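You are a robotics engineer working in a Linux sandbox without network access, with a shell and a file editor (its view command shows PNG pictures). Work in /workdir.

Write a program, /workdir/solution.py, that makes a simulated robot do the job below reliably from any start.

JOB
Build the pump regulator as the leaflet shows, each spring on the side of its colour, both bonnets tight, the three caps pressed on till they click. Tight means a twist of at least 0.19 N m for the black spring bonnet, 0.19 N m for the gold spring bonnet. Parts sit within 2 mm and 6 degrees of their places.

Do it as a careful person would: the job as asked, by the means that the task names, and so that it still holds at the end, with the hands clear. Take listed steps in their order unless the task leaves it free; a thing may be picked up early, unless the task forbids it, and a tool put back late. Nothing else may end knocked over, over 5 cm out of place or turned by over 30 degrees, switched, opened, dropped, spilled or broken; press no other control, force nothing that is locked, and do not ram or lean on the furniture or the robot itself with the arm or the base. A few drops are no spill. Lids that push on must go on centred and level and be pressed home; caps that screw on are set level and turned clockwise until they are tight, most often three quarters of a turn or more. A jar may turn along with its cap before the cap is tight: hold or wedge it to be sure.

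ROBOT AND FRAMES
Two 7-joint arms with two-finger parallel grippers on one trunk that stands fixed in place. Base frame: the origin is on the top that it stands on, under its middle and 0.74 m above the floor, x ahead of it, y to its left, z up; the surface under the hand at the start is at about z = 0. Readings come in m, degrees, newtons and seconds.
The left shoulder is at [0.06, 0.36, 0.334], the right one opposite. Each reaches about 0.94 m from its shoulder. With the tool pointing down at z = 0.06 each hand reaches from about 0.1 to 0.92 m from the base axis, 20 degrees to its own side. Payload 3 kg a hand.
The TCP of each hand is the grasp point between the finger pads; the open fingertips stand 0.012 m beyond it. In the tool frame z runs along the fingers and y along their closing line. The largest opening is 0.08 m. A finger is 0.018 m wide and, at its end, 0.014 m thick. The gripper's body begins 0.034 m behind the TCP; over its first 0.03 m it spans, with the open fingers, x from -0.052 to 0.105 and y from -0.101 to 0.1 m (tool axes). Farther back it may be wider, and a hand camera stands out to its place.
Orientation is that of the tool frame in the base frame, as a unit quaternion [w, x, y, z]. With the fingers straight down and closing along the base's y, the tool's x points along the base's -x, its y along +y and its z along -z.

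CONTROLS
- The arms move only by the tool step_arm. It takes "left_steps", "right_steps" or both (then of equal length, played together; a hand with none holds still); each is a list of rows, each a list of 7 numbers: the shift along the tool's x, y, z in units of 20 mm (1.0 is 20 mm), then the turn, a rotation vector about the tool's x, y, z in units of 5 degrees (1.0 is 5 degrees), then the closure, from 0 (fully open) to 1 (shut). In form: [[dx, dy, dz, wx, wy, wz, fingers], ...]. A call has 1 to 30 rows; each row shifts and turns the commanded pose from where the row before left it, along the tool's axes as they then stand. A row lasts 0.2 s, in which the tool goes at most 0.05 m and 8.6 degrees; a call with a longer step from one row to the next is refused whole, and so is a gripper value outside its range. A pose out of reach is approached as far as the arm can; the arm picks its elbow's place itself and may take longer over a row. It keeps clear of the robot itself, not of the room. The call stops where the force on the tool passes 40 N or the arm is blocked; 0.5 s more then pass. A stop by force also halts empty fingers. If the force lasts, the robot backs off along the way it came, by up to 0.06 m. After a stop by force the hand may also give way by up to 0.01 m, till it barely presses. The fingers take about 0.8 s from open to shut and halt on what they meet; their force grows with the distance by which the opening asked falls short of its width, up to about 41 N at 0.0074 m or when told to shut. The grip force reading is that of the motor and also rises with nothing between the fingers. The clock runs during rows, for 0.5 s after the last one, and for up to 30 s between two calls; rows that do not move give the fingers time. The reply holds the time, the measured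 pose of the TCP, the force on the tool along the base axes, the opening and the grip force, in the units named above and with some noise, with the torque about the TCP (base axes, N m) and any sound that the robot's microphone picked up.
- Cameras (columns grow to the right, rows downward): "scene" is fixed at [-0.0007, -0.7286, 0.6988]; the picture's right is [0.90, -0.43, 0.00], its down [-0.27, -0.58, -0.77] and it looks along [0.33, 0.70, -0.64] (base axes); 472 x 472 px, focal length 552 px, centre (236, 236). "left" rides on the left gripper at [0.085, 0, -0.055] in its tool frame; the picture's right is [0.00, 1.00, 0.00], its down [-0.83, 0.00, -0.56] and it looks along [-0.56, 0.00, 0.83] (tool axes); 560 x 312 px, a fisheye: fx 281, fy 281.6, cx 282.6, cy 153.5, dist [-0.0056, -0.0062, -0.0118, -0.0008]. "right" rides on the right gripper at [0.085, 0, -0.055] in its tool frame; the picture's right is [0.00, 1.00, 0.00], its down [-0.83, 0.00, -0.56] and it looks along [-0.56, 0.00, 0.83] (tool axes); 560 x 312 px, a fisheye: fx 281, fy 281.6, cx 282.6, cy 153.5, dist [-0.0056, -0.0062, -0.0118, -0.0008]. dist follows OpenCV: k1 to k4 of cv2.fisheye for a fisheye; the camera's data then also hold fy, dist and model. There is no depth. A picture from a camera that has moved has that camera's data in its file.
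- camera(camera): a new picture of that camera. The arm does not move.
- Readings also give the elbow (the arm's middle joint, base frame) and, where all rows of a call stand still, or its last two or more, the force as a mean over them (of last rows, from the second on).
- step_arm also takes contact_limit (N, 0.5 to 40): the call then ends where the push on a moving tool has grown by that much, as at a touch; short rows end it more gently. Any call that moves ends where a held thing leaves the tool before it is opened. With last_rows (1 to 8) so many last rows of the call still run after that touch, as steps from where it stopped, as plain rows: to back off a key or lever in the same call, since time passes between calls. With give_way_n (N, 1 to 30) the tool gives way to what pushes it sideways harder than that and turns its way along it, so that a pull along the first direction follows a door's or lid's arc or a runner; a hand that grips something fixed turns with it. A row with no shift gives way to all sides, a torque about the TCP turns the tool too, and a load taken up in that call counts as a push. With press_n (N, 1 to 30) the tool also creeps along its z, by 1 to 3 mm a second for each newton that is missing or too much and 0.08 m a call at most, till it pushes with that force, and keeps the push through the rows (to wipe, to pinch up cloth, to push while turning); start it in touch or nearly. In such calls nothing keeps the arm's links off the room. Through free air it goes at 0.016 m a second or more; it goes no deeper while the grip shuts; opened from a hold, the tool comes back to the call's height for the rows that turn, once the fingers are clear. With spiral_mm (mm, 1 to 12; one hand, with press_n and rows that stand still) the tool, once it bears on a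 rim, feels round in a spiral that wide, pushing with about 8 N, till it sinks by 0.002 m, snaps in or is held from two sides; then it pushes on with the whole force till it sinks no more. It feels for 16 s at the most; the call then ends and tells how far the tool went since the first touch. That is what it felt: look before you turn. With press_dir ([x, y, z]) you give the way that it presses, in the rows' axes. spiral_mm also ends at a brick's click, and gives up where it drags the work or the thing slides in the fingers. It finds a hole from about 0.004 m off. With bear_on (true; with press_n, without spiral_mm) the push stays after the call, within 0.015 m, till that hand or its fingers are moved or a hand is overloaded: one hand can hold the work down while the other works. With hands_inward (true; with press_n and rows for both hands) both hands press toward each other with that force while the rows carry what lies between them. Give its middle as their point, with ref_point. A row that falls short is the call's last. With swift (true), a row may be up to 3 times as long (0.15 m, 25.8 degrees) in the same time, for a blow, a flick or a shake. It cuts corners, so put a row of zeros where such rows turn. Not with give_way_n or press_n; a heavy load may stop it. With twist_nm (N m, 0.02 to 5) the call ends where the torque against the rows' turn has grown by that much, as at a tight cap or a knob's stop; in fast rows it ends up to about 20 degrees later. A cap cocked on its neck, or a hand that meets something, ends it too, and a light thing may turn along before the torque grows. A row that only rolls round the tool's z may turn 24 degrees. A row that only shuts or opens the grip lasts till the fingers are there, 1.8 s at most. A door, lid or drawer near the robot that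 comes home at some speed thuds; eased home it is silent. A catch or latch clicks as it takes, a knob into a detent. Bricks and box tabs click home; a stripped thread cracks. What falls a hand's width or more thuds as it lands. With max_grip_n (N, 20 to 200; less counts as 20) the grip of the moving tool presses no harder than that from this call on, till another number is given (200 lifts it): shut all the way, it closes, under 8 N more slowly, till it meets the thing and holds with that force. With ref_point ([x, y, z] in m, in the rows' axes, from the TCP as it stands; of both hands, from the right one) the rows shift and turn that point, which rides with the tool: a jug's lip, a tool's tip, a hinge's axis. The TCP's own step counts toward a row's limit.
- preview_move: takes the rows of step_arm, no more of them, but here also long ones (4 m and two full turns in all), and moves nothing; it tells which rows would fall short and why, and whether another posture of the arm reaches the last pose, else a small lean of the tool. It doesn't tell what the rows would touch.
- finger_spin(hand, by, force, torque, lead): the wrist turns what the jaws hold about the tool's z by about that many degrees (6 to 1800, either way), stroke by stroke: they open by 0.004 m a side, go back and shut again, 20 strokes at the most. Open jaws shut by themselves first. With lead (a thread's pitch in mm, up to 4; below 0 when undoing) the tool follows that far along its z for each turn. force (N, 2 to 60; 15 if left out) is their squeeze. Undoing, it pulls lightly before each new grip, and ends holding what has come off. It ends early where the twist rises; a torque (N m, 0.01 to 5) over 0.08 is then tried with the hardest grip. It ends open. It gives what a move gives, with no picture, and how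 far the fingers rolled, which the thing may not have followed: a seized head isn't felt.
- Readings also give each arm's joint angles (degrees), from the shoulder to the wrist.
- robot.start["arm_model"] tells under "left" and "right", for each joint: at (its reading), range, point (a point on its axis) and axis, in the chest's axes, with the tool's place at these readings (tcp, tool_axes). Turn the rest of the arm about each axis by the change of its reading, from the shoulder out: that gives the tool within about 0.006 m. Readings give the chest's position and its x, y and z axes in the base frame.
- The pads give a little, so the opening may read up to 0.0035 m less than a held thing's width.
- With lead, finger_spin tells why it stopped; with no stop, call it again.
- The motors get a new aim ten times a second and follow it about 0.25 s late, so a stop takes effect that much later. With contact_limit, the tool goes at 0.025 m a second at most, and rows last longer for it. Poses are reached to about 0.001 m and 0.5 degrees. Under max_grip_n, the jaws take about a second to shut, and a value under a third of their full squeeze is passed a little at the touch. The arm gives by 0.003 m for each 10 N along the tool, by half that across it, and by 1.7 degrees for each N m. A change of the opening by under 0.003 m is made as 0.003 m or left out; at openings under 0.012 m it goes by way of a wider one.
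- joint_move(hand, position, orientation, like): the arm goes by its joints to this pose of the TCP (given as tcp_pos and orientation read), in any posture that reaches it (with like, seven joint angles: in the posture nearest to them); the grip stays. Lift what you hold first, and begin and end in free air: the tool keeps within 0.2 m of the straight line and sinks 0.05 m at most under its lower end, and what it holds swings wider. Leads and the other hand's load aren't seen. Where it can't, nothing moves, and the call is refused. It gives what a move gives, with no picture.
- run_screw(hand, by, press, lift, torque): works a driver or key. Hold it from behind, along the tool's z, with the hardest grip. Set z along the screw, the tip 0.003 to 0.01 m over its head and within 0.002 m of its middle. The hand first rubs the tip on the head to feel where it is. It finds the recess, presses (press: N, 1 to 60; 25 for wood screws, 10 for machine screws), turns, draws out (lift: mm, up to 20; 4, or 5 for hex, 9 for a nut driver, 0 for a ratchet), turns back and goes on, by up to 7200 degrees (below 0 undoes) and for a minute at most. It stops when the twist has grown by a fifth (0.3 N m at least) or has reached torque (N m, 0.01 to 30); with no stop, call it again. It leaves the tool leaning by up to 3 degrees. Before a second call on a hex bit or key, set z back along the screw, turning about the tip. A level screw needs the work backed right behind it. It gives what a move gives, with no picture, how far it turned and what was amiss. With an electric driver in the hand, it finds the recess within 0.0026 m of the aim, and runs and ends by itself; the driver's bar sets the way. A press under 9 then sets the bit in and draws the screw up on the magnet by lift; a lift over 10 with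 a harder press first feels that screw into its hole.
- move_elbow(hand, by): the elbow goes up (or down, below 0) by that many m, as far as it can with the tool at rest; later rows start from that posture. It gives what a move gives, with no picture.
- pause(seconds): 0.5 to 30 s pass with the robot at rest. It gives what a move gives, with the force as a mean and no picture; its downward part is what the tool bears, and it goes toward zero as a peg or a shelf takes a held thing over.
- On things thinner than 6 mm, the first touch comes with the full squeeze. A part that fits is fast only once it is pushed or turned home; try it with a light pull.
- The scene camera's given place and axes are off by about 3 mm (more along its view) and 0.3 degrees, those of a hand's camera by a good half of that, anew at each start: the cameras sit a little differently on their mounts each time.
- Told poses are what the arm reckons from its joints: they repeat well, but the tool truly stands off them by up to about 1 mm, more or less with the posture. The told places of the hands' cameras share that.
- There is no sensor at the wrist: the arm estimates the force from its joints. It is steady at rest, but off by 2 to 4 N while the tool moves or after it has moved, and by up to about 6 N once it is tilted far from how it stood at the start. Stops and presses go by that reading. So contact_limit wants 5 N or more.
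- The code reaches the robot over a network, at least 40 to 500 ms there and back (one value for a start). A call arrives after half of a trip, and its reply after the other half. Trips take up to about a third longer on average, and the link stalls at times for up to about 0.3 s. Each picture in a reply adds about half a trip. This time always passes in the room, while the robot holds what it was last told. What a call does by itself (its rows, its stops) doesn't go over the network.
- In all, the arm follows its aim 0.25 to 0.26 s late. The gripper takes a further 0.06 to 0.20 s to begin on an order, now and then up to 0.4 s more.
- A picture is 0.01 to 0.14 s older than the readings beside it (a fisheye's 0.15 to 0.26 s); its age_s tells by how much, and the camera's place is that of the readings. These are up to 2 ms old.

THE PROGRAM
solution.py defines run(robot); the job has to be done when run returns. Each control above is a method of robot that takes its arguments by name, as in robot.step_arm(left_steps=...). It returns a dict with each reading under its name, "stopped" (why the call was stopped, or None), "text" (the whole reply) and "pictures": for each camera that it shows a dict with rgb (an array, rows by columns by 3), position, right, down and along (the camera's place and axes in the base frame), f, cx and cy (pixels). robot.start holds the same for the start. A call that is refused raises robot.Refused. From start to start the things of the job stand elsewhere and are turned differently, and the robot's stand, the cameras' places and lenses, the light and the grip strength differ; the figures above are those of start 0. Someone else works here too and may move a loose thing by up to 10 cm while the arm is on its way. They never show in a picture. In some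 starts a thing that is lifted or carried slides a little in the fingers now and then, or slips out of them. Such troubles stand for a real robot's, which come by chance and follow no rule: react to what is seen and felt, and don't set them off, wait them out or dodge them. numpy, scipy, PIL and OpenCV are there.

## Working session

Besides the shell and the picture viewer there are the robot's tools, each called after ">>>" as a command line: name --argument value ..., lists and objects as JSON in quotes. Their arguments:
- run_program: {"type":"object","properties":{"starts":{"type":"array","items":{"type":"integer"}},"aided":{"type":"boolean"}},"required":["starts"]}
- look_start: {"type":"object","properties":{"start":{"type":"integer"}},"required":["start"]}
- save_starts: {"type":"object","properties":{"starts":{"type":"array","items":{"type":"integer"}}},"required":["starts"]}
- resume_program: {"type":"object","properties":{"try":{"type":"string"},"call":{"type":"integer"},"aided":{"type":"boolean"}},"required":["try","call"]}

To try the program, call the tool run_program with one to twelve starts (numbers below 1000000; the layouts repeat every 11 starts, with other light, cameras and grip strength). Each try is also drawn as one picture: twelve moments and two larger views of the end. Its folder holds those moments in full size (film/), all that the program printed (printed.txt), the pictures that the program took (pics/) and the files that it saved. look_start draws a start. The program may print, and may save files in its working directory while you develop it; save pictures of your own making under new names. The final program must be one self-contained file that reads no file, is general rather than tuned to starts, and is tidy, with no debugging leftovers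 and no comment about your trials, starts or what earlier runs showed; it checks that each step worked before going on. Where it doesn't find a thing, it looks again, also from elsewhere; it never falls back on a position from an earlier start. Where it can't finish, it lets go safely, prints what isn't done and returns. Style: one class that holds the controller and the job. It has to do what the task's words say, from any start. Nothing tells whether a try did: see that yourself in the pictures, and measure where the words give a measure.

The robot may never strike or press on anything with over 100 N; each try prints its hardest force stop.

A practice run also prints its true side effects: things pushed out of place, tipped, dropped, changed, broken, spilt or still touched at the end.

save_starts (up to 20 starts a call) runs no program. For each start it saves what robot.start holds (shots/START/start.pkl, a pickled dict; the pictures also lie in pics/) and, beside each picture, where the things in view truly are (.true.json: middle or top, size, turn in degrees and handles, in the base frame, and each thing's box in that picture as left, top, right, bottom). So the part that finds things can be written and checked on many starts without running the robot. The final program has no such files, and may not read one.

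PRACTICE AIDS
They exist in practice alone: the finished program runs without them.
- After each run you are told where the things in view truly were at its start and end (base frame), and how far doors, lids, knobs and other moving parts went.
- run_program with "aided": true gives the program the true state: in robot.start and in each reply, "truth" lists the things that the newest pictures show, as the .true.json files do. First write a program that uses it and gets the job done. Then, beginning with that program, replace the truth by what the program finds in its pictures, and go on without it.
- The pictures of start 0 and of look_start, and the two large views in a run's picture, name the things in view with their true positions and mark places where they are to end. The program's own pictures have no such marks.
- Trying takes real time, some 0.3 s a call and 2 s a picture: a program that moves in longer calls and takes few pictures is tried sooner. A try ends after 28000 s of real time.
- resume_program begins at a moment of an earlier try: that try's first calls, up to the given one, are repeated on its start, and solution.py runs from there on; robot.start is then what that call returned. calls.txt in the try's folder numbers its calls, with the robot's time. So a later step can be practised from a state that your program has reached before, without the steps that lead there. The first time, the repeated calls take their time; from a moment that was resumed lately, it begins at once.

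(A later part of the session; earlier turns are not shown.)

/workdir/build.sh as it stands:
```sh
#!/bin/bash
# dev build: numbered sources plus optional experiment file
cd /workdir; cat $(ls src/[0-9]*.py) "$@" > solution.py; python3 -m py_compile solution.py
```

```bash
cd /workdir && cat src/30_find.py
```

```text
    # ---------------------------------------------------------------- finding the fixtures

    @staticmethod
    def grid(xs, ys, cell):
        x, y = np.meshgrid(np.arange(*xs, cell), np.arange(*ys, cell), indexing='ij')
        return np.dstack([x, y, np.zeros_like(x)])

    def plan(self, views, images, points):
        """The mean of what the views' images show at a grid of points; near views count more."""
        total, weights = 0.0, 0.4
        for view, image in zip(views, images):
            local = self.seen_from(view, points)
            pixels = self.flatten(local)
            weight = np.minimum(0.35 / np.linalg.norm(local, axis=-1), 1.3) ** 2
            weight *= self.sample((image != 0).astype(np.float32), pixels)
            total, weights = total + weight * self.sample(image, pixels), weights + weight
        return total / weights

    def evidence(self, view, colour, hidden=()):
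        """An image that is 1 where a colour shows, -1 on the bare bench and 0 where neither can be told."""
        shares = view['shares']
        shown = shares[colour] * ~(view['robot'] | self.cover(view, hidden, 2))
        return (shown.astype(np.float32) - shares['bench']) * view['clear'] / 255

    def find_block(self, views, colour, height, x, y, area, yaws, hidden=()):
        """The place where a level rectangle (its spans in mm) of a colour stands out best from the bench."""
        points = self.grid(*area, 0.004)
        plan = self.plan(views, [self.evidence(view, colour, hidden) for view in views], points + height * UP)
        size = (int(np.hypot(np.abs(x).max(), np.abs(y).max()) / 4) + 5) * 0.004
        pattern, best = self.grid((-size, size + MM), (-size, size + MM), 0.004) / MM, (0.0, None)
        for yaw in yaws:
            a, b = pattern @ self.heading(yaw), pattern @ self.heading(yaw + 90)
            outside = np.max([x[0] - a, a - x[1], y[0] - b, b - y[1]], 0)
            kernel = np.clip(-outside / 2, -1, 1) * (outside < 14)
            scores = cv2.filter2D(plan, -1, kernel / np.abs(kernel).sum(), borderType=cv2.BORDER_CONSTANT)
            if scores.max() > best[0]:
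                best = scores.max(), dict(centre=points.reshape(-1, 3)[scores.argmax()], yaw=float(yaw))
        log('block', colour, best)
        return best[1] if best[0] > 0.25 else None

    def fit_place(self, views, place, shapes, reach, turn, hidden=()):
        """Moves a place on the bench till the shapes that stand there meet the views' edges."""
        for share in (1.0, 0.4):
            moves = self.shifts(reach * share, (1, 0, 0), (0, 1, 0)) + self.turns(turn * share, place['centre'], UP)
            shift, spin, found = self.fit(views, shapes(place), place['centre'], moves, hidden)
            place.update(centre=place['centre'] + shift, yaw=place['yaw'] + self.bearing(spin[:, 0]))
        return found

    def slab(self, place, length, width, corner, heights):
        """A block with rounded upright edges, all in mm."""
        return np.vstack([self.circle(centre, UP, corner * MM, 12) for centre in self.block(
            place, (corner - length / 2, length / 2 - corner), (corner - width / 2, width / 2 - corner), heights)])

    def body_shapes(self, body):
        return [([self.slab(body, 88, 220, 3, (0, 10))], 'blue'), ([self.slab(body, 56, 156, 8, (68,))], 'grey')]

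    def carrier_shapes(self, carrier):
        return [([self.slab(carrier, 150, 40, 4, (0, 18))], 'grey')]

    def leaflet_piece(self, leaflet):
        return np.vstack([self.block(leaflet, (0, 193), (-210, 210), (0,)),
                          self.block(leaflet, (186, 193), (-210, 210), (265,))])

    def find_body(self, views):
        """Finds the regulator's body and, by its labels, which is its red side."""
        body = self.find_block(views, 'blue', 0.01, (-44, 44), (-110, 110), ((0.1, 0.6), (-0.5, 0.5)), range(-90, 90, 3))
        if body:
            self.fit_place(views, body, self.body_shapes, 0.007, 3)
            self.body = max((body, dict(body, yaw=body['yaw'] + 180)), key=lambda turned: self.label_match(views, turned))

    def find_fixtures(self, views):
        """Finds the leaflet and the two carriers."""
        self.carriers = []
        self.leaflet = self.find_block(views, 'grey', 0.0, (0, 200), (-210, 210), ((0.3, 0.8), (-0.55, 0.65)),
                                       range(-30, 31, 2), self.fixed_pieces())
        if self.leaflet:
            log('leaflet', self.fit_place(views, self.leaflet, lambda place: [([self.leaflet_piece(place)], 'grey')], 0.012, 2))
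        for _ in range(2):
            carrier = self.find_block(views, 'grey', 0.016, (-75, 75), (-20, 20), ((0.0, 0.62), (-0.56, 0.62)),
                                      range(-180, 0, 4), self.scenery())
            if carrier:
                log('carrier', self.fit_place(views, carrier, self.carrier_shapes, 0.006, 4, self.scenery()))
                self.carriers.append(carrier)

    def bore_shapes(self):
        """The sharp edges on top of the empty body."""
        discs = [(0, 68, 6.7, 'dark'), (1, 77, 6.3, 'dark'), (-1, 77, 7.8, 'dark'),
                 (1, 78, 12.8, 'light'), (-1, 78, 12.8, 'light')]
        return [([self.circle(self.port(side) + z * MM * UP, UP, radius * MM, 48)], shade)
                for side, z, radius, shade in discs] + self.body_shapes(self.body)[1:]

    def label_match(self, views, body):
        """How much red and green shows where a heading of the body puts its two labels."""
        return sum(float(view['shares'][colour][self.cover(view, [self.block(body, (-28, 28), span, (30, 60))])].sum())
                   for view in views for colour, span in (('red', (20, 75)), ('green', (-75, -20))))

    def calibrate(self, hand, views):
        """Fits the place of the body and the mounting error of a hand's camera to views from all round."""
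        camera = self.cameras[hand]
        for size, turn in ((0.005, 0.3), (0.003, 0.6), (0.0015, 0.4), (0.001, 0.4)):
            body = self.shifts(size, (1, 0, 0), (0, 1, 0)) + self.turns(turn, self.body['centre'], UP)
            amounts, found = self.align(views, self.bore_shapes(), lambda view: (
                body + self.shifts(-size, *view['tool'].T) + self.turns(-turn, view['at'], *view['tool'].T)))
            self.body = dict(centre=self.body['centre'] + size * np.append(amounts[:2], 0),
                             yaw=self.body['yaw'] + turn * amounts[2])
            camera.update(offset=camera['offset'] + size * amounts[3:6],
                          turn=Rotation.from_rotvec(np.radians(turn) * amounts[6:]).as_matrix() @ camera['turn'])
        log('calibrated', hand, self.body, camera['offset'], np.degrees(Rotation.from_matrix(camera['turn']).as_rotvec()), found)
        if found > 0.55:
            camera['body'] = self.body

    def find_bench(self, views):
        """Marks the cells of the height map that lie on the bench top."""
        points = self.grid(*BENCH, 0.004)
        plan = self.plan(views, [(view['shares']['bench'] / np.float32(127) - 1) * view['clear'] for view in views], points)
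        bare = cv2.morphologyEx((plan > 0.2).astype(np.uint8), cv2.MORPH_OPEN, np.ones((5, 5), np.uint8))
        _, labels, sizes, _ = cv2.connectedComponentsWithStats(bare)
        top = points[labels == 1 + sizes[1:, cv2.CC_STAT_AREA].argmax()]
        self.bench = cv2.erode(self.height_map([top + UP]), np.ones((7, 7), np.uint8)) > 0

    def scenery(self):
        """Convex pieces of the body, the carriers and the leaflet."""
        return self.fixed_pieces() + ([self.leaflet_piece(self.leaflet)] if self.leaflet else [])

    # ---------------------------------------------------------------- finding the parts

    def posed(self, kind, spot, stance):
        """A part that rests with its middle over a spot: upright (90), inverted (-90) or lying, top toward a heading."""
        rings = np.array(PARTS[kind]['rings']) * MM
        if stance in ('upright', 'inverted'):
            axis = UP if stance == 'upright' else -UP
        else:
            rises = np.radians(np.arange(-25, 25.1, 0.5))[:, None, None]
            heights = (rings[:, 2:] * np.cos(rises) - (rings[:, :2] - self.balance(kind)) * np.sin(rises)).max((1, 2))
            rise = rises.ravel()[heights.argmin()]
            axis = self.heading(stance) * np.cos(rise) + UP * np.sin(rise)
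        thing = dict(kind=kind, foot=spot - axis * self.length(kind) / 2, axis=axis)
        thing['foot'][2] += spot[2] - np.vstack(self.hulls(thing))[:, 2].min()
        return thing

    def match(self, thing, views, images, reach):
        """Slides a part over the bench to where its outline holds the most evidence, and notes how well it fits."""
        steps = self.grid((-reach, reach + 1e-6), (-reach, reach + 1e-6), max(0.5 * MM, reach / 14))
        pieces, sums, area = self.hulls(thing, 16), np.zeros((*steps.shape[:2], 2)), 1.0
        for view, image in zip(views, images):
            local = self.seen_from(view, self.middle(thing) + steps)
            pixels = self.flatten(local)
            centre = pixels[len(steps) // 2, len(steps) // 2]
            if local[..., 2].min() < 0.04 or np.any(np.abs(centre - VIEW_SIZE / 2) > VIEW_SIZE / 2 + 20):
                continue
            flat = [cv2.convexHull(self.project(view, piece).astype(np.float32))[:, 0] for piece in pieces]
            corner, far = np.floor(np.vstack(flat).min(0)) - 1, np.ceil(np.vstack(flat).max(0)) + 2
            mask = np.zeros((3 * (far - corner)).astype(int)[::-1], np.float32)
            for outline in flat:
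                cv2.fillConvexPoly(mask, np.round(3 * (outline - corner) + 1).astype(np.int32), 1)
            mask = cv2.resize(mask, None, fx=1 / 3, fy=1 / 3, interpolation=cv2.INTER_AREA)
            span = np.ceil(np.abs(pixels - centre).max((0, 1))) + 1
            patch = self.sample(image, self.grid(*np.stack([corner - span, far + span], 1), 1).transpose(1, 0, 2))
            held, told = (cv2.matchTemplate(layer, mask, cv2.TM_CCORR) for layer in (patch, np.abs(patch)))
            held = (held + cv2.dilate(held, np.ones((3, 3), np.uint8))) / 2
            sums += self.sample(np.dstack([held, told]), pixels - centre + span)
            area += mask.sum()
        best = np.unravel_index(sums[..., 0].argmax(), steps.shape[:2])
        score, told = sums[best]
        return dict(thing, foot=thing['foot'] + steps[best], score=score - 0.08 * (area - told),
                    fit=score / (told + 20), seen=told / area)

    def poses_near(self, kind, spot, views, images):
        """The best place near a spot for each of the ways in which a part can rest."""
        def attempt(stance, place, reach):
            return self.match(self.posed(kind, place * [1, 1, 0] + spot * UP, stance), views, images, reach)

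        def best(things):
            return max(things, key=lambda thing: thing['score'])

        rings, length = PARTS[kind]['rings'], self.length(kind)
        stances = ['upright'] + ['inverted'] * (len(rings) > 1 and length < 0.03)
        poses = [attempt(stance, spot, 0.012) for stance in stances]
        rough = best(attempt(heading, spot, 0.008 + length / 3) for heading in range(0, 360 if len(rings) > 1 else 180, 20))
        for flip in (0, 180)[:len(rings)]:
            lying = best(attempt(self.bearing(rough['axis']) + flip + turn, self.middle(rough), 0.008) for turn in (-8, 0, 8))
            poses.append(best(attempt(self.bearing(lying['axis']) + turn, self.middle(lying), 0.004) for turn in (-4, 0, 4)))
        return poses

    def colour_evidence(self, views, colour, known):
        """Evidence for a colour in each view, without what the scenery and the known parts account for."""
        hidden = [piece for thing in known for piece in self.hulls(thing)]
        if colour == 'grey':
            hidden += self.scenery()
        else:
            hidden += [self.leaflet_piece(self.leaflet)] if self.leaflet else []
            hidden += [self.block(self.body, (-28, 28), (-78, 78), (36, 60))] * (colour in ('red', 'green'))
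        return [self.evidence(view, colour, hidden) for view in views]

    def refine(self, thing, views, reach=0.003, hidden=()):
        """A part moved over the bench, and turned if it lies, till its outline meets the edges in the views."""
        middle, colour = self.middle(thing), PARTS[thing['kind']]['colour']
        moves = self.shifts(reach, (1, 0, 0), (0, 1, 0))
        if self.stance(thing) == 'lying':
            moves += self.turns(6, middle, UP)
        shift, spin, found = self.fit(views, [(self.hulls(thing, 48), colour)], middle, moves, hidden)
        return dict(thing, foot=middle + shift + spin @ (thing['foot'] - middle), axis=spin @ thing['axis'], edges=found)

    def hollow_on_top(self, cap, views):
        """Above 0 where the views show that a tamper cap's dark, open end is the one taken for its top."""
        radius, votes = PARTS[cap['kind']]['rings'][0][2] * MM, 0.0
        for sign, centre in ((1, cap['foot'] + cap['axis'] * self.length(cap['kind'])), (-1, cap['foot'])):
            spots = np.stack([self.circle(centre, cap['axis'], share * radius) for share in (0.25, 0.82)])
            for view in views:
                sight = view['at'] + view['tool'] @ view['place'] - centre
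                facing = sign * cap['axis'] @ self.unit(sight)
                pixels = self.project(view, spots)
                if facing > 0.3 and self.sample(view['clear'].astype(np.uint8), pixels).all():
                    middle, rim = np.median(self.sample(view['rgb'], pixels).max(2), 1)
                    votes += sign * facing * np.clip(0.75 - middle / (rim + 1), -0.25, 0.25) / np.linalg.norm(sight)
        return votes

    def right_way_up(self, thing, views):
        """A part as it is, or turned end for end if the views show it so."""
        turned = dict(thing, foot=thing['foot'] + thing['axis'] * self.length(thing['kind']), axis=-thing['axis'])
        if 'tamper' in thing['kind']:
            log('   hollow', round(self.hollow_on_top(thing, views), 2))
            return turned if self.hollow_on_top(thing, views) > 0 else thing
        if len(PARTS[thing['kind']]['rings']) > 1 and self.length(thing['kind']) < 0.03 and self.stance(thing) != 'lying':
            turned = self.refine(turned, views)
            log('   flip', round(thing['edges'], 2), round(turned['edges'], 2))
            return turned if turned['edges'] > thing['edges'] + 0.06 else thing
        return thing

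    def spools_in_carriers(self, views, kinds, area):
        """The spools that stand in the carriers' holes."""
        holes = [hole for carrier in self.carriers for hole in self.block(carrier, (-50, 0, 50), (0,), (6,))
                 if all(low < value < high for value, (low, high) in zip(hole, area))]
        found = []
        for kind in ('pressure spool', 'flow spool'):
            taken = [thing['foot'] for thing in self.things + found]
            tries = [self.refine(dict(kind=kind, foot=hole, axis=UP, sunk=12), views, 0.0015) for hole in holes
                     if kind in kinds and all(np.linalg.norm(hole - foot) > 0.01 for foot in taken)]
            log('   holes', kind, [round(t['edges'], 2) for t in tries])
            best = max(tries, key=lambda thing: thing['edges'], default=None)
            if best and best['edges'] > 0.42:
                found.append(best)
        return found

    def times_misjudged(self, thing):
        """How often a grasp has missed a part that seemed to rest just like this."""
        return sum(other['kind'] == thing['kind'] and other['axis'] @ thing['axis'] > 0.95
                   and np.linalg.norm(other['foot'] - thing['foot']) < 0.004 for other in self.misjudged)

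    def detect(self, views, kinds, area=BENCH):
        """Looks in an area for parts of the listed kinds, apart from those already known."""
        points = self.grid(*area, MAP_CELL)
        points[..., 2] = self.at_points(self.height_map(self.fixed_pieces()), points)
        free = self.at_points(self.bench & (self.own < 0.04), points)
        found = self.spools_in_carriers(views, kinds, area)
        wanted = list(kinds)
        for thing in found:
            wanted.remove(thing['kind'])
        for colour in ('yellow', 'red', 'green', 'brass', 'grey'):
            fresh, misses = free.copy(), 0
            while misses < 4 and any(PARTS[kind]['colour'] == colour for kind in wanted):
                images = self.colour_evidence(views, colour, self.things + found)
                plan = cv2.GaussianBlur(self.plan(views, images, points + 0.008 * UP), (0, 0), 2.0) * fresh
                if plan.max() < 0.2:
                    break
                spot = points.reshape(-1, 3)[plan.argmax()]
                tries = [thing for kind in PARTS if PARTS[kind]['colour'] == colour
                         for thing in self.poses_near(kind, spot, views, images)]
                most = max(thing['score'] for thing in tries)
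                near = sorted(views, key=lambda view: np.linalg.norm(self.seen_from(view, spot)))[:12]
                tries = [self.refine(thing, near) for thing in tries if thing['score'] >= most - 0.25 * abs(most)]
                thing = max(tries, key=lambda thing: thing['score'] / abs(most) + 1.5 * thing['edges']
                            + 0.1 * (thing['kind'] in wanted) + 0.07 * thing['axis'][2] - 0.3 * self.times_misjudged(thing))
                log('   blob', colour, spot, round(plan.max(), 2), [(t['kind'], self.stance(t), int(t['score']), round(t['fit'], 2), round(t['seen'], 2), round(t['edges'], 2)) for t in sorted(tries, key=lambda t: -t['score'])[:4]])
                if thing['kind'] in wanted and thing['fit'] > 0.6 and thing['seen'] > 0.25:
                    wanted.remove(thing['kind'])
                    found.append(self.right_way_up(thing, near))
                else:
                    misses += 1
                    fresh &= np.linalg.norm((points - spot)[..., :2], axis=2) > 0.015
        return found
```

```bash
cd /workdir && cat src/40_job.py; cat dev/lg.sh
```

```text
    # ---------------------------------------------------------------- keeping track of the parts

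    def loose(self):
        return [thing for thing in self.things if 'step' not in thing]

    def steps_left(self):
        return [step for step in STEPS if all(thing.get('step') != step for thing in self.things)]

    def missing(self):
        """The kinds of the parts whose place is not known."""
        kinds = [step.kind for step in STEPS]
        for thing in self.things + [self.held] * bool(self.held):
            kinds.remove(thing['kind'])
        return kinds

    def others(self, thing):
        return [other for other in self.things if other is not thing]

    def doubt(self, thing):
        """Forgets where a part is, and has it looked for there."""
        self.things = self.others(thing)
        self.doubts.append(self.middle(thing))

    def fitted(self, step):
        """A step's part in its final place."""
        top = 78 if 'spool' in step.kind else 68
        return dict(kind=step.kind, foot=self.port(step.side) + step.rest * MM * UP, axis=UP,
                    sunk=max(0, top - step.rest), step=step)

    def clear_arms(self):
        for hand in sorted(SIDE, key=lambda hand: -abs(self.pose(hand)[0][1])):
            places = self.pose(hand)[0] * [1, 1, 0], np.array(READY[:3]) * [1, SIDE[hand], 0]
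            self.play(hand, self.rows(hand, [(place + READY[2] * UP, self.frame(0.0)) for place in places], 0.045))
            self.swing(hand, *PARKED)

    def views_from(self, hand, stations):
        """Takes a picture at each station (x, y, z, yaw) that the hand gets to."""
        self.use(hand)
        self.closure[hand] = 0.0
        views = []
        for *place, yaw in stations:
            if self.reachable(hand, self.route(hand, np.array(place), self.frame(yaw))):
                self.travel(hand, np.array(place), self.frame(yaw))
                views.append(self.look(hand))
        return views

    def survey(self, shift=0.0):
        """Looks over the whole bench with both hands, and finds the fixtures and all loose parts anew."""
        views = {hand: self.views_from(hand, [(x - shift, side * (y + shift), z, side * (yaw - 400 * shift))
                                              for x, y, z, yaw in SURVEY]) for hand, side in SIDE.items()}
        if not self.body:
            self.find_body(sum(views.values(), []))
        if not self.body:
            return
        for hand in reversed(SIDE):
            if 'body' not in self.cameras[hand] and not self.things:
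                close = self.views_from(hand, [(*self.port(side)[:2], z, SIDE[hand] * yaw)
                                               for side, z, yaw in CLOSE_UPS])
                self.calibrate(hand, views[hand][2::3] + close)
                views[hand] += close
        views = sum(views.values(), [])
        self.things = [thing for thing in self.things if 'step' in thing]
        self.find_fixtures(views)
        self.find_bench(views)
        self.things += self.detect(views, self.missing())
        tell(self, *self.things)

    def look_round(self, spot):
        """Looks at a spot from three sides, and finds anew the parts that are in doubt there."""
        log('look round', spot)
        views, low = [], max(0.14, self.at_points(self.swollen(self.relief(), 0.03), spot) + 0.02)
        for middle in (0, 120, 240):
            options = [(abs(turn) / 15 - tilt / 10 + 60 * rise, spot * [1, 1, 0] + (low + rise) * UP
                        - short * self.heading(middle + turn), (middle + turn, tilt, 0), 0.08)
                       for turn in (0, 20, -20, 40, -40) for tilt in (0, -15) for rise in (0, 0.03, 0.07)
                       for short in (0.03, 0.08)]
            found = self.choose(options, self.relief(), hover=0.0)
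            if found:
                hand, point, axes, _ = found
                self.closure[hand] = 0.0
                self.travel(hand, point, axes)
                views.append(self.look(hand))
        if views:
            self.review(views)
            self.look_in_port(views, spot)
            self.things += self.detect(views, self.missing(), [(c - 0.2, c + 0.2) for c in spot[:2]])
            tell(self, *self.loose())

    def look_in_port(self, views, spot):
        """Takes note of the next part if it stands in its port; caps and bonnets then still have to be made fast."""
        step = self.steps_left()[0]
        thing = self.fitted(step)
        if step.kind in self.missing() and np.linalg.norm((spot - thing['foot'])[:2]) < 0.05:
            if step.fitting in STANDOFF:
                thing['foot'][2] += STANDOFF[step.fitting] * MM
                del thing['step']
            if self.shows(thing, views):
                self.things.append(thing)

    def review(self, views):
        """Checks the loose parts and the carriers against fresh views, and doubts those that are gone."""
        for thing in self.loose():
            away = min(np.linalg.norm(self.seen_from(view, self.middle(thing))) for view in views)
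            if away < 0.4 and not thing.get('sunk'):
                seen = self.relocate(thing, views)
                log('      review', thing['kind'], round(away, 2), 'fit', round(seen['fit'], 2), 'seen', round(seen['seen'], 2), np.round((seen['foot'] - thing['foot']) * 1000, 1)) if seen['fit'] < 0.7 and seen['seen'] > 0.4 else None
                if seen['seen'] > 0.4 and seen['fit'] < (0.35 if away < 0.25 else -0.2):
                    self.doubt(thing)
        for carrier in self.carriers:
            top = [self.block(carrier, (-70, 70), (-15, 15), (18,))]
            shown = np.concatenate([view['shares']['bench'][self.cover(view, top) & view['clear']] for view in views])
            if len(shown) > 500 and shown.mean() > 0.3 * 255:
                log('      carrier gone', carrier, shown.mean())
                self.stale = True

    def relocate(self, thing, views):
        images = self.colour_evidence(views, PARTS[thing['kind']]['colour'], self.others(thing))
        return self.match(thing, views, images, 0.006)

    def search(self, step):
        """The loose parts for a step; looks again, first near by and then all over, where something is amiss."""
        for attempt in range(4):
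            if attempt:
                self.doubts, self.stale = [], False
                self.survey(0.02 * attempt)
            while self.doubts and not self.stale:
                spot = self.doubts.pop()
                if self.missing():
                    self.look_round(spot)
            if step not in self.steps_left():
                raise self.Upset('the part is in its place already')
            found = [thing for thing in self.loose() if thing['kind'] == step.kind]
            if found and not self.stale:
                return found
        raise self.Failed(f'the {step.kind} is not to be found')

    # ---------------------------------------------------------------- taking and setting down

    def reach(self, hand, place, axes):
        """Travels to a pose, and puts the elbow up there if it has drifted aside."""
        if not self.travel(hand, place, axes):
            self.retire(hand)
            raise self.Upset('the hand did not get there')
        if abs(self.now[hand + '_joint angles'][2]) > 25:
            self.note(self.robot.move_elbow(hand=hand, by=0.1))
            log('   elbow', self.now[hand + '_joint angles'], self.now['t'], self.pose(hand)[0] - place)

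    def confirm(self, thing, views):
        """Trims the place of a part by close views; raises Upset if it is not as it was known."""
        self.review(views[-1:])
        if self.doubts or self.stale:
            raise self.Upset('something has been moved')
        seen = thing if thing.get('sunk') else self.relocate(thing, views)
        seen = self.refine(self.refine(seen if seen.get('seen', 1) > 0.5 else thing, views), views, 0.001)
        log('   confirm', thing['kind'], 'fit', round(seen.get('fit', 9), 2), 'seen', round(seen.get('seen', 9), 2), 'edges', round(seen['edges'], 2), np.round((self.middle(seen) - self.middle(thing)) * 1000, 1))
        tell(self, seen)
        if seen['edges'] < 0.33 or seen.get('fit', 1) < 0.6:
            self.doubt(thing)
            raise self.Upset('the part is not as it seemed')
        seen = self.right_way_up(seen, views)
        thing.update(foot=seen['foot'], axis=seen['axis'])

    def view_from_above(self, hand, opening):
        """A view of what lies under the fingers, from a little farther ahead if the hand has room there."""
        at, tool = self.pose(hand)
        ahead = at - 0.04 * tool[:, 0] * [1, 1, 0]
        room = self.swollen(np.maximum(self.relief(), self.own), 0.006)
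        if -tool[2, 2] < 0.97 or self.depth_in(room, ahead + self.hand_points(opening) @ tool.T) > 0:
            return self.look(hand)
        self.move(hand, ahead, tool)
        view = self.look(hand)
        self.move(hand, at, tool)
        return view

    def pick(self, thing, grasp):
        """Takes a loose part by a chosen grasp and lifts it."""
        hand, point, axes, opening = grasp
        self.closure[hand] = 1 - opening / 0.08
        self.reach(hand, point + 0.06 * UP, axes)
        views = []
        for height in (0.028, 0.0):
            views.append(self.look(hand) if views else self.view_from_above(hand, opening))
            middle, axis = self.middle(thing), thing['axis']
            self.confirm(thing, views)
            turn = self.wrap(self.bearing(thing['axis']) - self.bearing(axis)) * (self.stance(thing) == 'lying')
            if np.linalg.norm(self.middle(thing) - middle) > 0.003 or abs(turn) > 4 or thing['axis'] @ axis < 0:
                raise self.Upset('the part lies a little otherwise')
            spin = Rotation.from_euler('z', turn, degrees=True).as_matrix()
            point, axes = self.middle(thing) + spin @ (point - middle), spin @ axes
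            if self.move(hand, point + height * UP, axes, 0.01 if height else 0.005, contact_limit=8):
                state(self, hand, 'TOUCH')
                self.blocked.append((hand, point, self.angles(axes), 25))
                self.back_off(hand, thing)
            if height:
                self.settle(hand, point + height * UP, axes)
        self.set_jaws(hand, 0.0)
        state(self, hand, 'shut')
        if not self.as_wide_as(hand, thing):
            self.set_jaws(hand, opening)
            self.back_off(hand, thing)
        self.take_in(hand, thing)
        self.move(hand, self.pose(hand)[0] + 0.06 * UP, step=0.01)

    def as_wide_as(self, hand, thing):
        """Tells whether the shut fingers stand as far apart as they should on a part."""
        part = PARTS[thing['kind']]
        if self.stance(thing) == 'upright':
            widths = [part['width']]
        elif abs(thing['axis'] @ self.pose(hand)[1][:, 1]) > 0.7:
            widths = [high for _, high, _ in part['rings']]
        else:
            widths = [2 * radius for _, _, radius in part['rings']]
        return any(-3.7 < self.opening(hand) / MM - width < 1.2 for width in widths)

    def back_off(self, hand, thing):
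        """Gives up a grasp and has the part looked for again."""
        self.move(hand, self.pose(hand)[0] + 0.06 * UP, step=0.01)
        self.misjudged.append(thing)
        self.doubt(thing)
        raise self.Upset('the grasp missed')

    def take_in(self, hand, thing):
        """Notes how a part that still rests in its place sits between the shut fingers."""
        at, tool = self.pose(hand)
        middle, axis = (self.middle(thing) - at) @ tool, thing['axis'] @ tool
        if abs(axis[1]) < 0.7 and abs(tool[2, 1]) < 0.05:
            middle, axis = middle * [1, 0, 1], self.unit(axis * [1, 0, 1])
        self.things = self.others(thing)
        self.held = dict(kind=thing['kind'], foot=middle - axis * self.length(thing['kind']) / 2, axis=axis,
                         width=self.opening(hand))

    def carried(self, at, tool):
        """The held part in the base frame, with the tool at a pose."""
        return dict(kind=self.held['kind'], foot=at + tool @ self.held['foot'], axis=tool @ self.held['axis'])

    def released(self, at, tool):
        """The held part as it comes to rest on the bench when it is let go at a pose."""
        thing = self.carried(at, tool)
        if self.stance(thing) == 'lying':
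            return self.posed(thing['kind'], self.middle(thing) * [1, 1, 0], self.bearing(thing['axis']))
        return self.posed(thing['kind'], thing['foot'] * [1, 1, 0], self.stance(thing))

    def sits_fast(self, hand, view):
        """Notes by how much the held part has slid down in the fingers; tells whether they still hold it as before."""
        at, tool = self.pose(hand)
        thing = self.carried(at, tool)
        drop, _, found = self.fit([view], [(self.hulls(thing, 48), PARTS[thing['kind']]['colour'])], at,
                                  self.shifts(0.008, UP) + self.shifts(0.0006, tool[:, 1]))
        log('   sits', thing['kind'], round(found, 2), np.round(drop * 1000, 1), 'w', self.opening(hand), self.held['width'])
        tell(self, thing)
        if drop[2] < -0.0015 and found > 0.4:
            self.held['foot'] = self.held['foot'] + drop[2] * tool[2]
        return abs(self.opening(hand) - self.held['width']) < 0.002 and found > 0.3

    def set_down(self, hand):
        """Puts the held part where it is easy to take again, upright if the hand allows it."""
        heights = self.relief()
        maps = [self.swollen(heights, margin) for margin in MARGINS]
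        found = self.choose(self.resting_options(hand), heights, (hand,), 0.035,
                            lambda *pose: self.handy(self.released(*pose), maps))
        if not found:
            self.retire(hand)
            found = self.choose(self.resting_options(hand), heights, (hand,), 0.035)
        if not found:
            raise self.Failed(f'there is no room to set the {self.held["kind"]} down')
        _, point, axes, opening = found
        self.reach(hand, point + 0.035 * UP, axes)
        if not self.move(hand, point + 0.01 * UP, axes, 0.005, contact_limit=6):
            self.move(hand, point - 0.006 * UP, axes, 0.0015, contact_limit=5)
        state(self, hand, 'set down %.1f' % ((self.pose(hand)[0] - point)[2] * 1000))
        self.let_go(hand, opening, self.released(*self.pose(hand)), 0.06)

    def let_go(self, hand, opening, thing, rise):
        self.held = None
        self.things.append(thing)
        self.set_jaws(hand, opening)
        self.move(hand, self.pose(hand)[0] + rise * UP, step=0.01)

    def grasp_for(self, step):
        """The part for a step that is easiest to take, and the grasp; or else a neighbour that is in the way."""
        def ease(thing):
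            return next(self.rank(self.grasp_options(thing), self.relief(thing)), (np.inf,))[0]

        def apart(thing):
            return np.linalg.norm(self.middle(thing) - self.middle(things[0]))

        things = self.search(step)
        fit = [hand for hand in SIDE if (hand, step.side) not in self.unfit]
        neighbours = [thing for thing in sorted(self.loose(), key=apart)[1:4] if apart(thing) < 0.13]
        for thing in (sorted(things, key=ease) if len(things) > 1 else things) + neighbours:
            for hands in (fit, [hand for hand in SIDE if hand not in fit]):
                grasp = hands and self.choose(self.grasp_options(thing), self.relief(thing), hands)
                if grasp:
                    return thing, grasp
        raise self.Failed(f'the {step.kind} is out of reach')

    def fetch(self, step):
        """Gets a step's part into a hand, top up and along the fingers; returns that hand."""
        for _ in range(6):
            thing, grasp = self.grasp_for(step)
            self.pick(thing, grasp)
            lean = np.degrees(np.arccos(-self.held['axis'][2].clip(-1, 1)))
            if thing['kind'] == step.kind and lean < (3 if step.fitting == 'screwed' else 11.5):
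                return grasp[0]
            self.set_down(grasp[0])
        raise self.Failed(f'the {step.kind} could not be got ready')

    # ---------------------------------------------------------------- fitting the parts

    def shows(self, thing, views, hidden=()):
        """Tells whether views show a part's colour and outline where it is meant to stand."""
        colour, pieces = PARTS[thing['kind']]['colour'], self.hulls(thing, 48)
        if not pieces:
            mouth = [self.circle(thing['foot'] * [1, 1, 0] + 0.068 * UP, UP, 0.0065)]
            log('   jet', [self.share(view, colour, mouth) for view in views])
            return max(self.share(view, colour, mouth) for view in views) > 0.15
        _, _, found = self.fit(views, [(pieces, colour)], thing['foot'],
                               self.shifts(0.002, UP) + self.shifts(0.001, (1, 0, 0), (0, 1, 0)), hidden)
        log('   shows', thing['kind'], round(found, 2), [round(self.share(view, colour, pieces, hidden), 2) for view in views])
        return (found > (0.3 if 'spool' in thing['kind'] else 0.38)
                and max(self.share(view, colour, pieces, hidden) for view in views) > 0.45)

    def share(self, view, colour, pieces, hidden=()):
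        """How much of what a view shows of some pieces has a colour."""
        shown = view['shares'][colour][self.cover(view, pieces) & view['clear'] & ~self.cover(view, hidden, 2)]
        return shown.sum() / 255 / (len(shown) + 1)

    def present(self, hand, step):
        """Holds the part upright over its port; returns the tool's pose at which the foot meets the rim."""
        tilts, askew = self.holding_tilt(90)
        tilt, rim = tilts[askew.argmin()], self.port(step.side) + step.rim * MM * UP
        options = [(abs(yaw) / 5, rim + 0.003 * UP - self.frame(yaw, tilt) @ self.held['foot'], (yaw, tilt, 0),
                    self.opening(hand) + 0.012) for yaw in range(-180, 180, 20)]
        found = self.choose(options, self.relief(), (hand,), 0.02)
        if not found:
            self.unfit.append((hand, step.side))
            raise self.Upset('this hand cannot bring the part to its port')
        _, point, axes, _ = found
        self.reach(hand, point + 0.025 * UP, axes)
        view = self.look(hand)
        if not self.sits_fast(hand, view):
            raise self.Upset('the part has slid in the fingers')
        stack = [thing for thing in self.things if 'step' in thing and thing['step'].side == step.side]
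        if stack and stack[-1]['step'].fitting == 'laid':
            if not self.shows(stack[-1], [view], self.hulls(self.carried(*self.pose(hand)))):
                self.doubt(stack[-1])
                raise self.Upset('the part below has been knocked off')
        return rim - axes @ self.held['foot'], axes

    def lower(self, hand, step, entry, axes):
        """Lowers the held part past its rim, feeling for the opening; tells whether it has gone in."""
        firm = step.fitting in ('sunk', 'snapped') or step.kind == 'spring seat'
        aims = ((0, 0), (2, 0), (-2, 0)) if firm else ((0, 0), (0, 0), (1.2, 0), (-1.2, 0), (0, 1.2), (0, -1.2))
        inside = entry[2] - (step.rim - step.inside) * MM
        for x, y in aims:
            place = entry + axes @ [x, y, 0] * MM * [1, 1, 0]
            self.move(hand, place + 0.004 * UP, axes, 0.005)
            self.settle(hand, place + 0.004 * UP, axes)
            self.move(hand, place - (step.rim - step.low) * MM * UP, axes, 0.002, contact_limit=5)
            state(self, hand, 'peck %s sunk %.1f of %.1f' % ((x, y), (entry[2] - self.pose(hand)[0][2]) * 1000, step.rim - step.inside))
            if firm and self.pose(hand)[0][2] > inside:
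                self.play(hand, self.still(hand, 2), press_n=6, spiral_mm=3, press_dir=(-axes[2]).tolist())
                state(self, hand, 'spiral sunk %.1f' % ((entry[2] - self.pose(hand)[0][2]) * 1000))
                log('   ', [l for l in self.now['text'].split('\n') if not l.startswith(('left', 'right', 'chest', 't:', 'truth'))][:4])
            if self.pose(hand)[0][2] < inside and (step.fitting != 'snapped' or self.press_home(hand)):
                return True
            self.move(hand, self.pose(hand)[0] * [1, 1, 0] + (entry[2] + 0.004) * UP, axes, 0.005)
        return False

    def press_home(self, hand):
        """Presses straight down, harder and harder, till a click is heard."""
        for push in (16, 23, 30):
            if not self.clicked:
                self.play(hand, self.still(hand, 8), press_n=push, press_dir=(-self.pose(hand)[1][2]).tolist())
                state(self, hand, 'press %d' % push)
        return self.clicked

    def stands_twist(self, hand):
        """Tells whether the bonnet between the fingers stands against being turned on."""
        self.set_jaws(hand, 0.0)
        stop = self.play(hand, [[0, 0, 0, 0, 0, 0.2, 1.0]] * 15, twist_nm=TWIST)
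        state(self, hand, 'twist')
        return 'torque' in str(stop)

    def screw_down(self, hand):
        """Runs the bonnet between the fingers down; tells whether it got tight."""
        self.held, turned = None, 0.0
        for _ in range(6):
            self.note(self.robot.finger_spin(hand=hand, by=720, force=30, torque=TWIST, lead=PITCH))
            turned += self.now['fingers rolled']
            state(self, hand, 'spin %s' % self.now.get('fingers rolled'))
            if self.now['stopped'] and turned > LEAST_TURN and self.stands_twist(hand):
                return True
        return False

    def insert(self, hand, step):
        """Fits the held part to its port, lets go of it and checks that it is in place."""
        entry, axes = self.present(hand, step)
        thing, width = self.fitted(step), self.opening(hand)
        self.clicked = False
        if not self.lower(hand, step, entry, axes):
            raise self.Upset('the part did not go in')
        tight = step.fitting != 'screwed' or self.screw_down(hand)
        self.let_go(hand, width + 0.014, thing, 0.035)
        if not tight:
            self.things.pop()
            raise self.Failed(f'the {step.kind} does not get tight')
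        if step.fitting not in STANDOFF:
            if not self.hulls(thing):
                yaw = self.angles(axes)[0]
                self.move(hand, self.port(step.side) + 0.125 * UP + 0.06 * self.heading(yaw), self.frame(yaw))
            if not self.shows(thing, [self.look(hand)]):
                self.doubt(thing)
                raise self.Upset('the part is not in its place')

    def work(self):
        """Takes the steps in their order, and begins a step again when it is upset."""
        tries = dict.fromkeys(STEPS, 0)
        while self.steps_left():
            step = self.steps_left()[0]
            log('=====', step.kind, step.side, self.now['t']) if not tries[step] else None
            tries[step] += 1
            if tries[step] > 20:
                raise self.Failed(f'the {step.kind} could not be fitted')
            try:
                if self.held:
                    self.set_down(self.active)
                self.insert(self.fetch(step), step)
            except self.Upset as upset:
                log('UPSET', upset)

    def run(self):
        try:
            self.clear_arms()
            self.survey()
            self.work()
        except (self.Failed, self.robot.Refused) as reason:
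            print(f'Not done ({reason}): ' + ', '.join(step.kind for step in self.steps_left()))
        self.withdraw()
        log('END', self.now['t'])

    def withdraw(self):
        """Sets down what is still held and takes the hand clear."""
        try:
            if self.held:
                self.set_down(self.active)
        except (self.Failed, self.Upset, self.robot.Refused) as reason:
            print(f'Could not set the part down: {reason}')
        if self.active:
            self.retire(self.active, PARKED)


def run(robot):
    Assembler(robot).run()
#!/bin/bash
# compact log view: dev/lg.sh run [from-pattern] [lines]
sed -e 's/np.float64//g; s/np.float32//g' /workdir/runs/$1/log.txt | grep -v -E '^travel|^chosen|^  try|\[pic' | awk -v p="$2" 'p=="" || $0 ~ p {f=1} f' | head -${3:-60} | cut -c1-${4:-190}
```

```bash
cd /workdir && ./build.sh && ls runs | tail -5 && df -h . | tail -1
```

```text
021_start40
022_start8
023_start8
024_start3
024_start8
/dev/vda        252G  3.0G   79G   4% /
```

>>> run_program --starts '[51,42,43,44]' --aided true

```text
start 51: the program crashed; ended at 267 s after 150 calls; force stops 0; side effects: none; picture: runs/025_start51/film.png
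truly, at the start (base frame, m): pressure spool middle [0.209, -0.016, 0.033], turned -86.0 degrees; spring seat middle [0.419, 0.396, 0.008], turned -8.0 degrees; red regulator spring middle [0.428, 0.023, 0.018], turned 9.0 degrees; spring guide middle [0.312, -0.173, 0.011], turned 123.0 degrees; flow spool middle [0.383, 0.268, 0.027], turned 20.0 degrees; spring seat middle [0.242, 0.085, 0.008], turned -138.0 degrees; green regulator spring middle [0.261, 0.174, 0.018], turned 70.0 degrees; spring guide middle [0.183, 0.05, 0.011], turned -18.0 degrees; damping jet middle [0.315, 0.008, 0.009], turned 29.0 degrees; black spring bonnet middle [0.133, -0.067, 0.017], turned 66.0 degrees; red tamper cap middle [0.401, 0.345, 0.009], turned 13.0 degrees; gold spring bonnet middle [0.087, 0.155, 0.019], turned 158.0 degrees; green tamper cap middle [0.411, 0.154, 0.009], turned 113.0 degrees; regulator leaflet middle [0.574, 0.056, 0.133], turned -88.0 degrees; right spool carrier middle [0.23, 0.37, 0.009], turned -90.0 degrees
truly, at the end (base frame, m): pressure spool middle [0.209, -0.016, 0.033], turned -86.0 degrees; spring seat middle [0.419, 0.396, 0.008], turned -8.0 degrees; red regulator spring middle [0.428, 0.023, 0.018], turned 9.0 degrees; spring guide middle [0.312, -0.173, 0.011], turned 123.0 degrees; flow spool middle [0.383, 0.268, 0.027], turned 20.0 degrees; spring seat middle [0.242, 0.085, 0.008], turned -138.0 degrees; green regulator spring middle [0.261, 0.174, 0.018], turned 70.0 degrees; spring guide middle [0.183, 0.05, 0.011], turned -18.0 degrees; damping jet middle [0.32, 0.13, 0.048], turned -146.0 degrees; black spring bonnet middle [0.133, -0.067, 0.017], turned 66.0 degrees; red tamper cap middle [0.401, 0.345, 0.009], turned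 13.0 degrees; gold spring bonnet middle [0.087, 0.155, 0.019], turned 158.0 degrees; green tamper cap middle [0.411, 0.154, 0.009], turned 113.0 degrees; regulator leaflet middle [0.574, 0.056, 0.133], turned -88.0 degrees; left spool carrier middle [0.213, -0.066, 0.009], turned -86.0 degrees; right spool carrier middle [0.23, 0.37, 0.009], turned -90.0 degrees
Traceback (most recent call last):
  File "solution.py", line 1571, in run
    Assembler(robot).run()
    ~~~~~~~~~~~~~~~~~~~~^^
  File "solution.py", line 1553, in run
    self.work()
    ~~~~~~~~~^^
  File "solution.py", line 1545, in work
    self.insert(self.fetch(step), step)
    ~~~~~~~~~~~^^^^^^^^^^^^^^^^^^^^^^^^
  File "solution.py", line 1529, in insert
    if not self.shows(thing, [self.look(hand)]):
                              ~~~~~~~~~^^^^^^
  File "solution.py", line 636, in look
    keep(self, hand, reply)
    ~~~~^^^^^^^^^^^^^^^^^^^
  File "solution.py", line 1588, in keep
    pickle.dump(dict(pic=reply['pictures'][hand], truth=reply.get('truth'), now={k: v for k, v in self.now.items() if k not in ('pictures', 'truth', 'text')}, hand=hand, tag=tag, state=state), open('s%03d_%s.pkl' % (COUNT[0], tag), 'wb'))
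    ~~~~~~~~~~~^^^^^^^^^^^^^^^^^^^^^^^^^^^^^^^^^^^^^^^^^^^^^^^^^^^^^^^^^^^^^^^^^^^^^^^^^^^^^^^^^^^^^^^^^^^^^^^^^^^^^^^^^^^^^^^^^^^^^^^^^^^^^^^^^^^^^^^^^^^^^^^^^^^^^^^^^^^^^^^^^^^^^^^^^^^^^^^^^^^^^^^^^^^^^^^^^^^^^^^^^^^^^^^^^^^^^^^^^^^^^^^
_pickle.PicklingError: Can't pickle <class '<run_path>.Step'>: import of module '<run_path>' failed

start 42: the program crashed; ended at 208 s after 133 calls; force stops 0; side effects: none; picture: runs/025_start42/film.png
truly, at the start (base frame, m): pressure spool middle [0.173, -0.227, 0.033], turned -76.0 degrees; spring seat middle [0.114, 0.199, 0.008], turned -68.0 degrees; red regulator spring middle [0.159, -0.062, 0.018], turned -148.0 degrees; spring guide middle [0.13, -0.151, 0.011], turned 72.0 degrees; flow spool middle [0.379, 0.071, 0.027], turned 73.0 degrees; spring seat middle [0.277, -0.261, 0.008], turned 24.0 degrees; green regulator spring middle [0.252, 0.025, 0.018], turned 27.0 degrees; spring guide middle [0.309, 0.058, 0.011], turned -119.0 degrees; damping jet middle [0.379, -0.05, 0.009], turned -115.0 degrees; black spring bonnet middle [0.452, -0.343, 0.017], turned 59.0 degrees; red tamper cap middle [0.161, 0.177, 0.009], turned 148.0 degrees; gold spring bonnet middle [0.425, 0.233, 0.019], turned 97.0 degrees; green tamper cap middle [0.113, -0.081, 0.009], turned 158.0 degrees; jet cap middle [0.421, 0.029, 0.012], turned -164.0 degrees; regulator leaflet middle [0.574, -0.039, 0.133], turned -88.0 degrees; left spool carrier middle [0.185, -0.275, 0.009], turned -76.0 degrees
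truly, at the end (base frame, m): pressure spool middle [0.173, -0.227, 0.033], turned -76.0 degrees; spring seat middle [0.114, 0.199, 0.008], turned -68.0 degrees; red regulator spring middle [0.159, -0.062, 0.018], turned -148.0 degrees; spring guide middle [0.13, -0.151, 0.011], turned 72.0 degrees; flow spool middle [0.379, 0.071, 0.027], turned 73.0 degrees; spring seat middle [0.277, -0.261, 0.008], turned 24.0 degrees; green regulator spring middle [0.252, 0.025, 0.018], turned 27.0 degrees; spring guide middle [0.309, 0.058, 0.011], turned -119.0 degrees; damping jet middle [0.32, -0.07, 0.048], turned -114.0 degrees; black spring bonnet middle [0.452, -0.343, 0.017], turned 59.0 degrees; gold spring bonnet middle [0.425, 0.233, 0.019], turned 97.0 degrees; green tamper cap middle [0.113, -0.081, 0.009], turned 158.0 degrees; jet cap middle [0.421, 0.029, 0.012], turned -164.0 degrees; regulator leaflet middle [0.574, -0.039, 0.133], turned -88.0 degrees; left spool carrier middle [0.185, -0.275, 0.009], turned -76.0 degrees; right spool carrier middle [0.23, 0.17, 0.009], turned -90.0 degrees
Traceback (most recent call last):
  File "solution.py", line 1571, in run
    Assembler(robot).run()
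    ~~~~~~~~~~~~~~~~~~~~^^
  File "solution.py", line 1553, in run
    self.work()
    ~~~~~~~~~^^
  File "solution.py", line 1545, in work
    self.insert(self.fetch(step), step)
    ~~~~~~~~~~~^^^^^^^^^^^^^^^^^^^^^^^^
  File "solution.py", line 1529, in insert
    if not self.shows(thing, [self.look(hand)]):
                              ~~~~~~~~~^^^^^^
  File "solution.py", line 636, in look
    keep(self, hand, reply)
    ~~~~^^^^^^^^^^^^^^^^^^^
  File "solution.py", line 1588, in keep
    pickle.dump(dict(pic=reply['pictures'][hand], truth=reply.get('truth'), now={k: v for k, v in self.now.items() if k not in ('pictures', 'truth', 'text')}, hand=hand, tag=tag, state=state), open('s%03d_%s.pkl' % (COUNT[0], tag), 'wb'))
    ~~~~~~~~~~~^^^^^^^^^^^^^^^^^^^^^^^^^^^^^^^^^^^^^^^^^^^^^^^^^^^^^^^^^^^^^^^^^^^^^^^^^^^^^^^^^^^^^^^^^^^^^^^^^^^^^^^^^^^^^^^^^^^^^^^^^^^^^^^^^^^^^^^^^^^^^^^^^^^^^^^^^^^^^^^^^^^^^^^^^^^^^^^^^^^^^^^^^^^^^^^^^^^^^^^^^^^^^^^^^^^^^^^^^^^^^^^
_pickle.PicklingError: Can't pickle <class '<run_path>.Step'>: import of module '<run_path>' failed

start 43: the program crashed; ended at 248 s after 164 calls; force stops 0; side effects: none; picture: runs/025_start43/film.png
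truly, at the start (base frame, m): pressure spool middle [0.249, 0.015, 0.033], turned -104.0 degrees; spring seat middle [0.121, 0.085, 0.008], turned -143.0 degrees; red regulator spring middle [0.335, -0.071, 0.018], turned -73.0 degrees; spring guide middle [0.192, 0.12, 0.011], turned -51.0 degrees; flow spool middle [0.296, 0.329, 0.027], turned 151.0 degrees; spring seat middle [0.345, -0.357, 0.008], turned 9.0 degrees; green regulator spring middle [0.279, 0.476, 0.018], turned -141.0 degrees; spring guide middle [0.38, 0.091, 0.011], turned 5.0 degrees; damping jet middle [0.15, 0.236, 0.009], turned -158.0 degrees; black spring bonnet middle [0.39, -0.034, 0.017], turned -83.0 degrees; red tamper cap middle [0.11, 0.207, 0.009], turned -79.0 degrees; gold spring bonnet middle [0.358, 0.425, 0.019], turned 152.0 degrees; green tamper cap middle [0.375, -0.163, 0.009], turned 2.0 degrees; jet cap middle [0.394, 0.222, 0.012], turned -16.0 degrees; regulator leaflet middle [0.577, 0.132, 0.133], turned -91.0 degrees; right spool carrier middle [0.23, 0.32, 0.009], turned -90.0 degrees
truly, at the end (base frame, m): pressure spool middle [0.249, 0.015, 0.033], turned -104.0 degrees; spring seat middle [0.121, 0.085, 0.008], turned -143.0 degrees; red regulator spring middle [0.335, -0.071, 0.018], turned -73.0 degrees; spring guide middle [0.192, 0.12, 0.011], turned -51.0 degrees; flow spool middle [0.296, 0.329, 0.027], turned 151.0 degrees; spring seat middle [0.345, -0.357, 0.008], turned 9.0 degrees; green regulator spring middle [0.279, 0.476, 0.018], turned -141.0 degrees; spring guide middle [0.38, 0.091, 0.011], turned 5.0 degrees; damping jet middle [0.32, 0.08, 0.048], turned 62.0 degrees; black spring bonnet middle [0.39, -0.034, 0.017], turned -83.0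 degrees; red tamper cap middle [0.11, 0.207, 0.009], turned -79.0 degrees; gold spring bonnet middle [0.358, 0.425, 0.019], turned 152.0 degrees; green tamper cap middle [0.375, -0.163, 0.009], turned 2.0 degrees; jet cap middle [0.394, 0.222, 0.012], turned -16.0 degrees; regulator leaflet middle [0.577, 0.132, 0.133], turned -91.0 degrees; left spool carrier middle [0.236, -0.033, 0.009], turned -104.0 degrees
Traceback (most recent call last):
  File "solution.py", line 1571, in run
    Assembler(robot).run()
    ~~~~~~~~~~~~~~~~~~~~^^
  File "solution.py", line 1553, in run
    self.work()
    ~~~~~~~~~^^
  File "solution.py", line 1545, in work
    self.insert(self.fetch(step), step)
    ~~~~~~~~~~~^^^^^^^^^^^^^^^^^^^^^^^^
  File "solution.py", line 1529, in insert
    if not self.shows(thing, [self.look(hand)]):
                              ~~~~~~~~~^^^^^^
  File "solution.py", line 636, in look
    keep(self, hand, reply)
    ~~~~^^^^^^^^^^^^^^^^^^^
  File "solution.py", line 1588, in keep
    pickle.dump(dict(pic=reply['pictures'][hand], truth=reply.get('truth'), now={k: v for k, v in self.now.items() if k not in ('pictures', 'truth', 'text')}, hand=hand, tag=tag, state=state), open('s%03d_%s.pkl' % (COUNT[0], tag), 'wb'))
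    ~~~~~~~~~~~^^^^^^^^^^^^^^^^^^^^^^^^^^^^^^^^^^^^^^^^^^^^^^^^^^^^^^^^^^^^^^^^^^^^^^^^^^^^^^^^^^^^^^^^^^^^^^^^^^^^^^^^^^^^^^^^^^^^^^^^^^^^^^^^^^^^^^^^^^^^^^^^^^^^^^^^^^^^^^^^^^^^^^^^^^^^^^^^^^^^^^^^^^^^^^^^^^^^^^^^^^^^^^^^^^^^^^^^^^^^^^^
_pickle.PicklingError: Can't pickle <class '<run_path>.Step'>: import of module '<run_path>' failed

start 44: the program ran to its end; ended at 1604 s after 607 calls; force stops 0; side effects: none; picture: runs/025_start44/film.png
truly, at the start (base frame, m): pressure spool middle [0.358, -0.251, 0.033], turned -116.0 degrees; red regulator spring middle [0.407, -0.116, 0.018], turned -119.0 degrees; spring guide middle [0.38, -0.009, 0.011], turned 116.0 degrees; spring seat middle [0.384, -0.433, 0.008], turned -42.0 degrees; green regulator spring middle [0.345, 0.261, 0.018], turned -58.0 degrees; spring guide middle [0.511, 0.268, 0.011], turned -91.0 degrees; black spring bonnet middle [0.281, -0.265, 0.018], turned -162.0 degrees; red tamper cap middle [0.283, 0.082, 0.009], turned 28.0 degrees; gold spring bonnet middle [0.208, 0.021, 0.019], turned 168.0 degrees; green tamper cap middle [0.257, -0.073, 0.009], turned -119.0 degrees; jet cap middle [0.304, 0.132, 0.012], turned 30.0 degrees; regulator leaflet middle [0.578, -0.131, 0.133], turned -92.0 degrees; left spool carrier middle [0.336, -0.295, 0.009], turned -116.0 degrees
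truly, at the end (base frame, m): pressure spool middle [0.358, -0.251, 0.033], turned -116.0 degrees; spring seat middle [0.068, -0.114, 0.008], turned -164.0 degrees; flow spool middle [0.124, 0.191, 0.027], turned -9.0 degrees; spring seat middle [0.384, -0.433, 0.008], turned -42.0 degrees; green regulator spring middle [0.345, 0.261, 0.018], turned -58.0 degrees; spring guide middle [0.511, 0.268, 0.011], turned -91.0 degrees; damping jet middle [0.087, -0.01, 0.009], turned 144.0 degrees; black spring bonnet middle [0.281, -0.265, 0.018], turned -162.0 degrees; red tamper cap middle [0.283, 0.082, 0.009], turned 28.0 degrees; gold spring bonnet middle [0.208, 0.021, 0.019], turned 168.0 degrees; green tamper cap middle [0.257, -0.073, 0.009], turned -119.0 degrees; jet cap middle [0.304, 0.132, 0.012], turned 30.0 degrees; valve coil middle [0.364, -0.96, 0.022], turned -90.0 degrees
Not done (the damping jet could not be fitted): damping jet, jet cap, pressure spool, flow spool, spring seat, spring seat, red regulator spring, green regulator spring, spring guide, spring guide, black spring bonnet, gold spring bonnet, red tamper cap, green tamper cap
```

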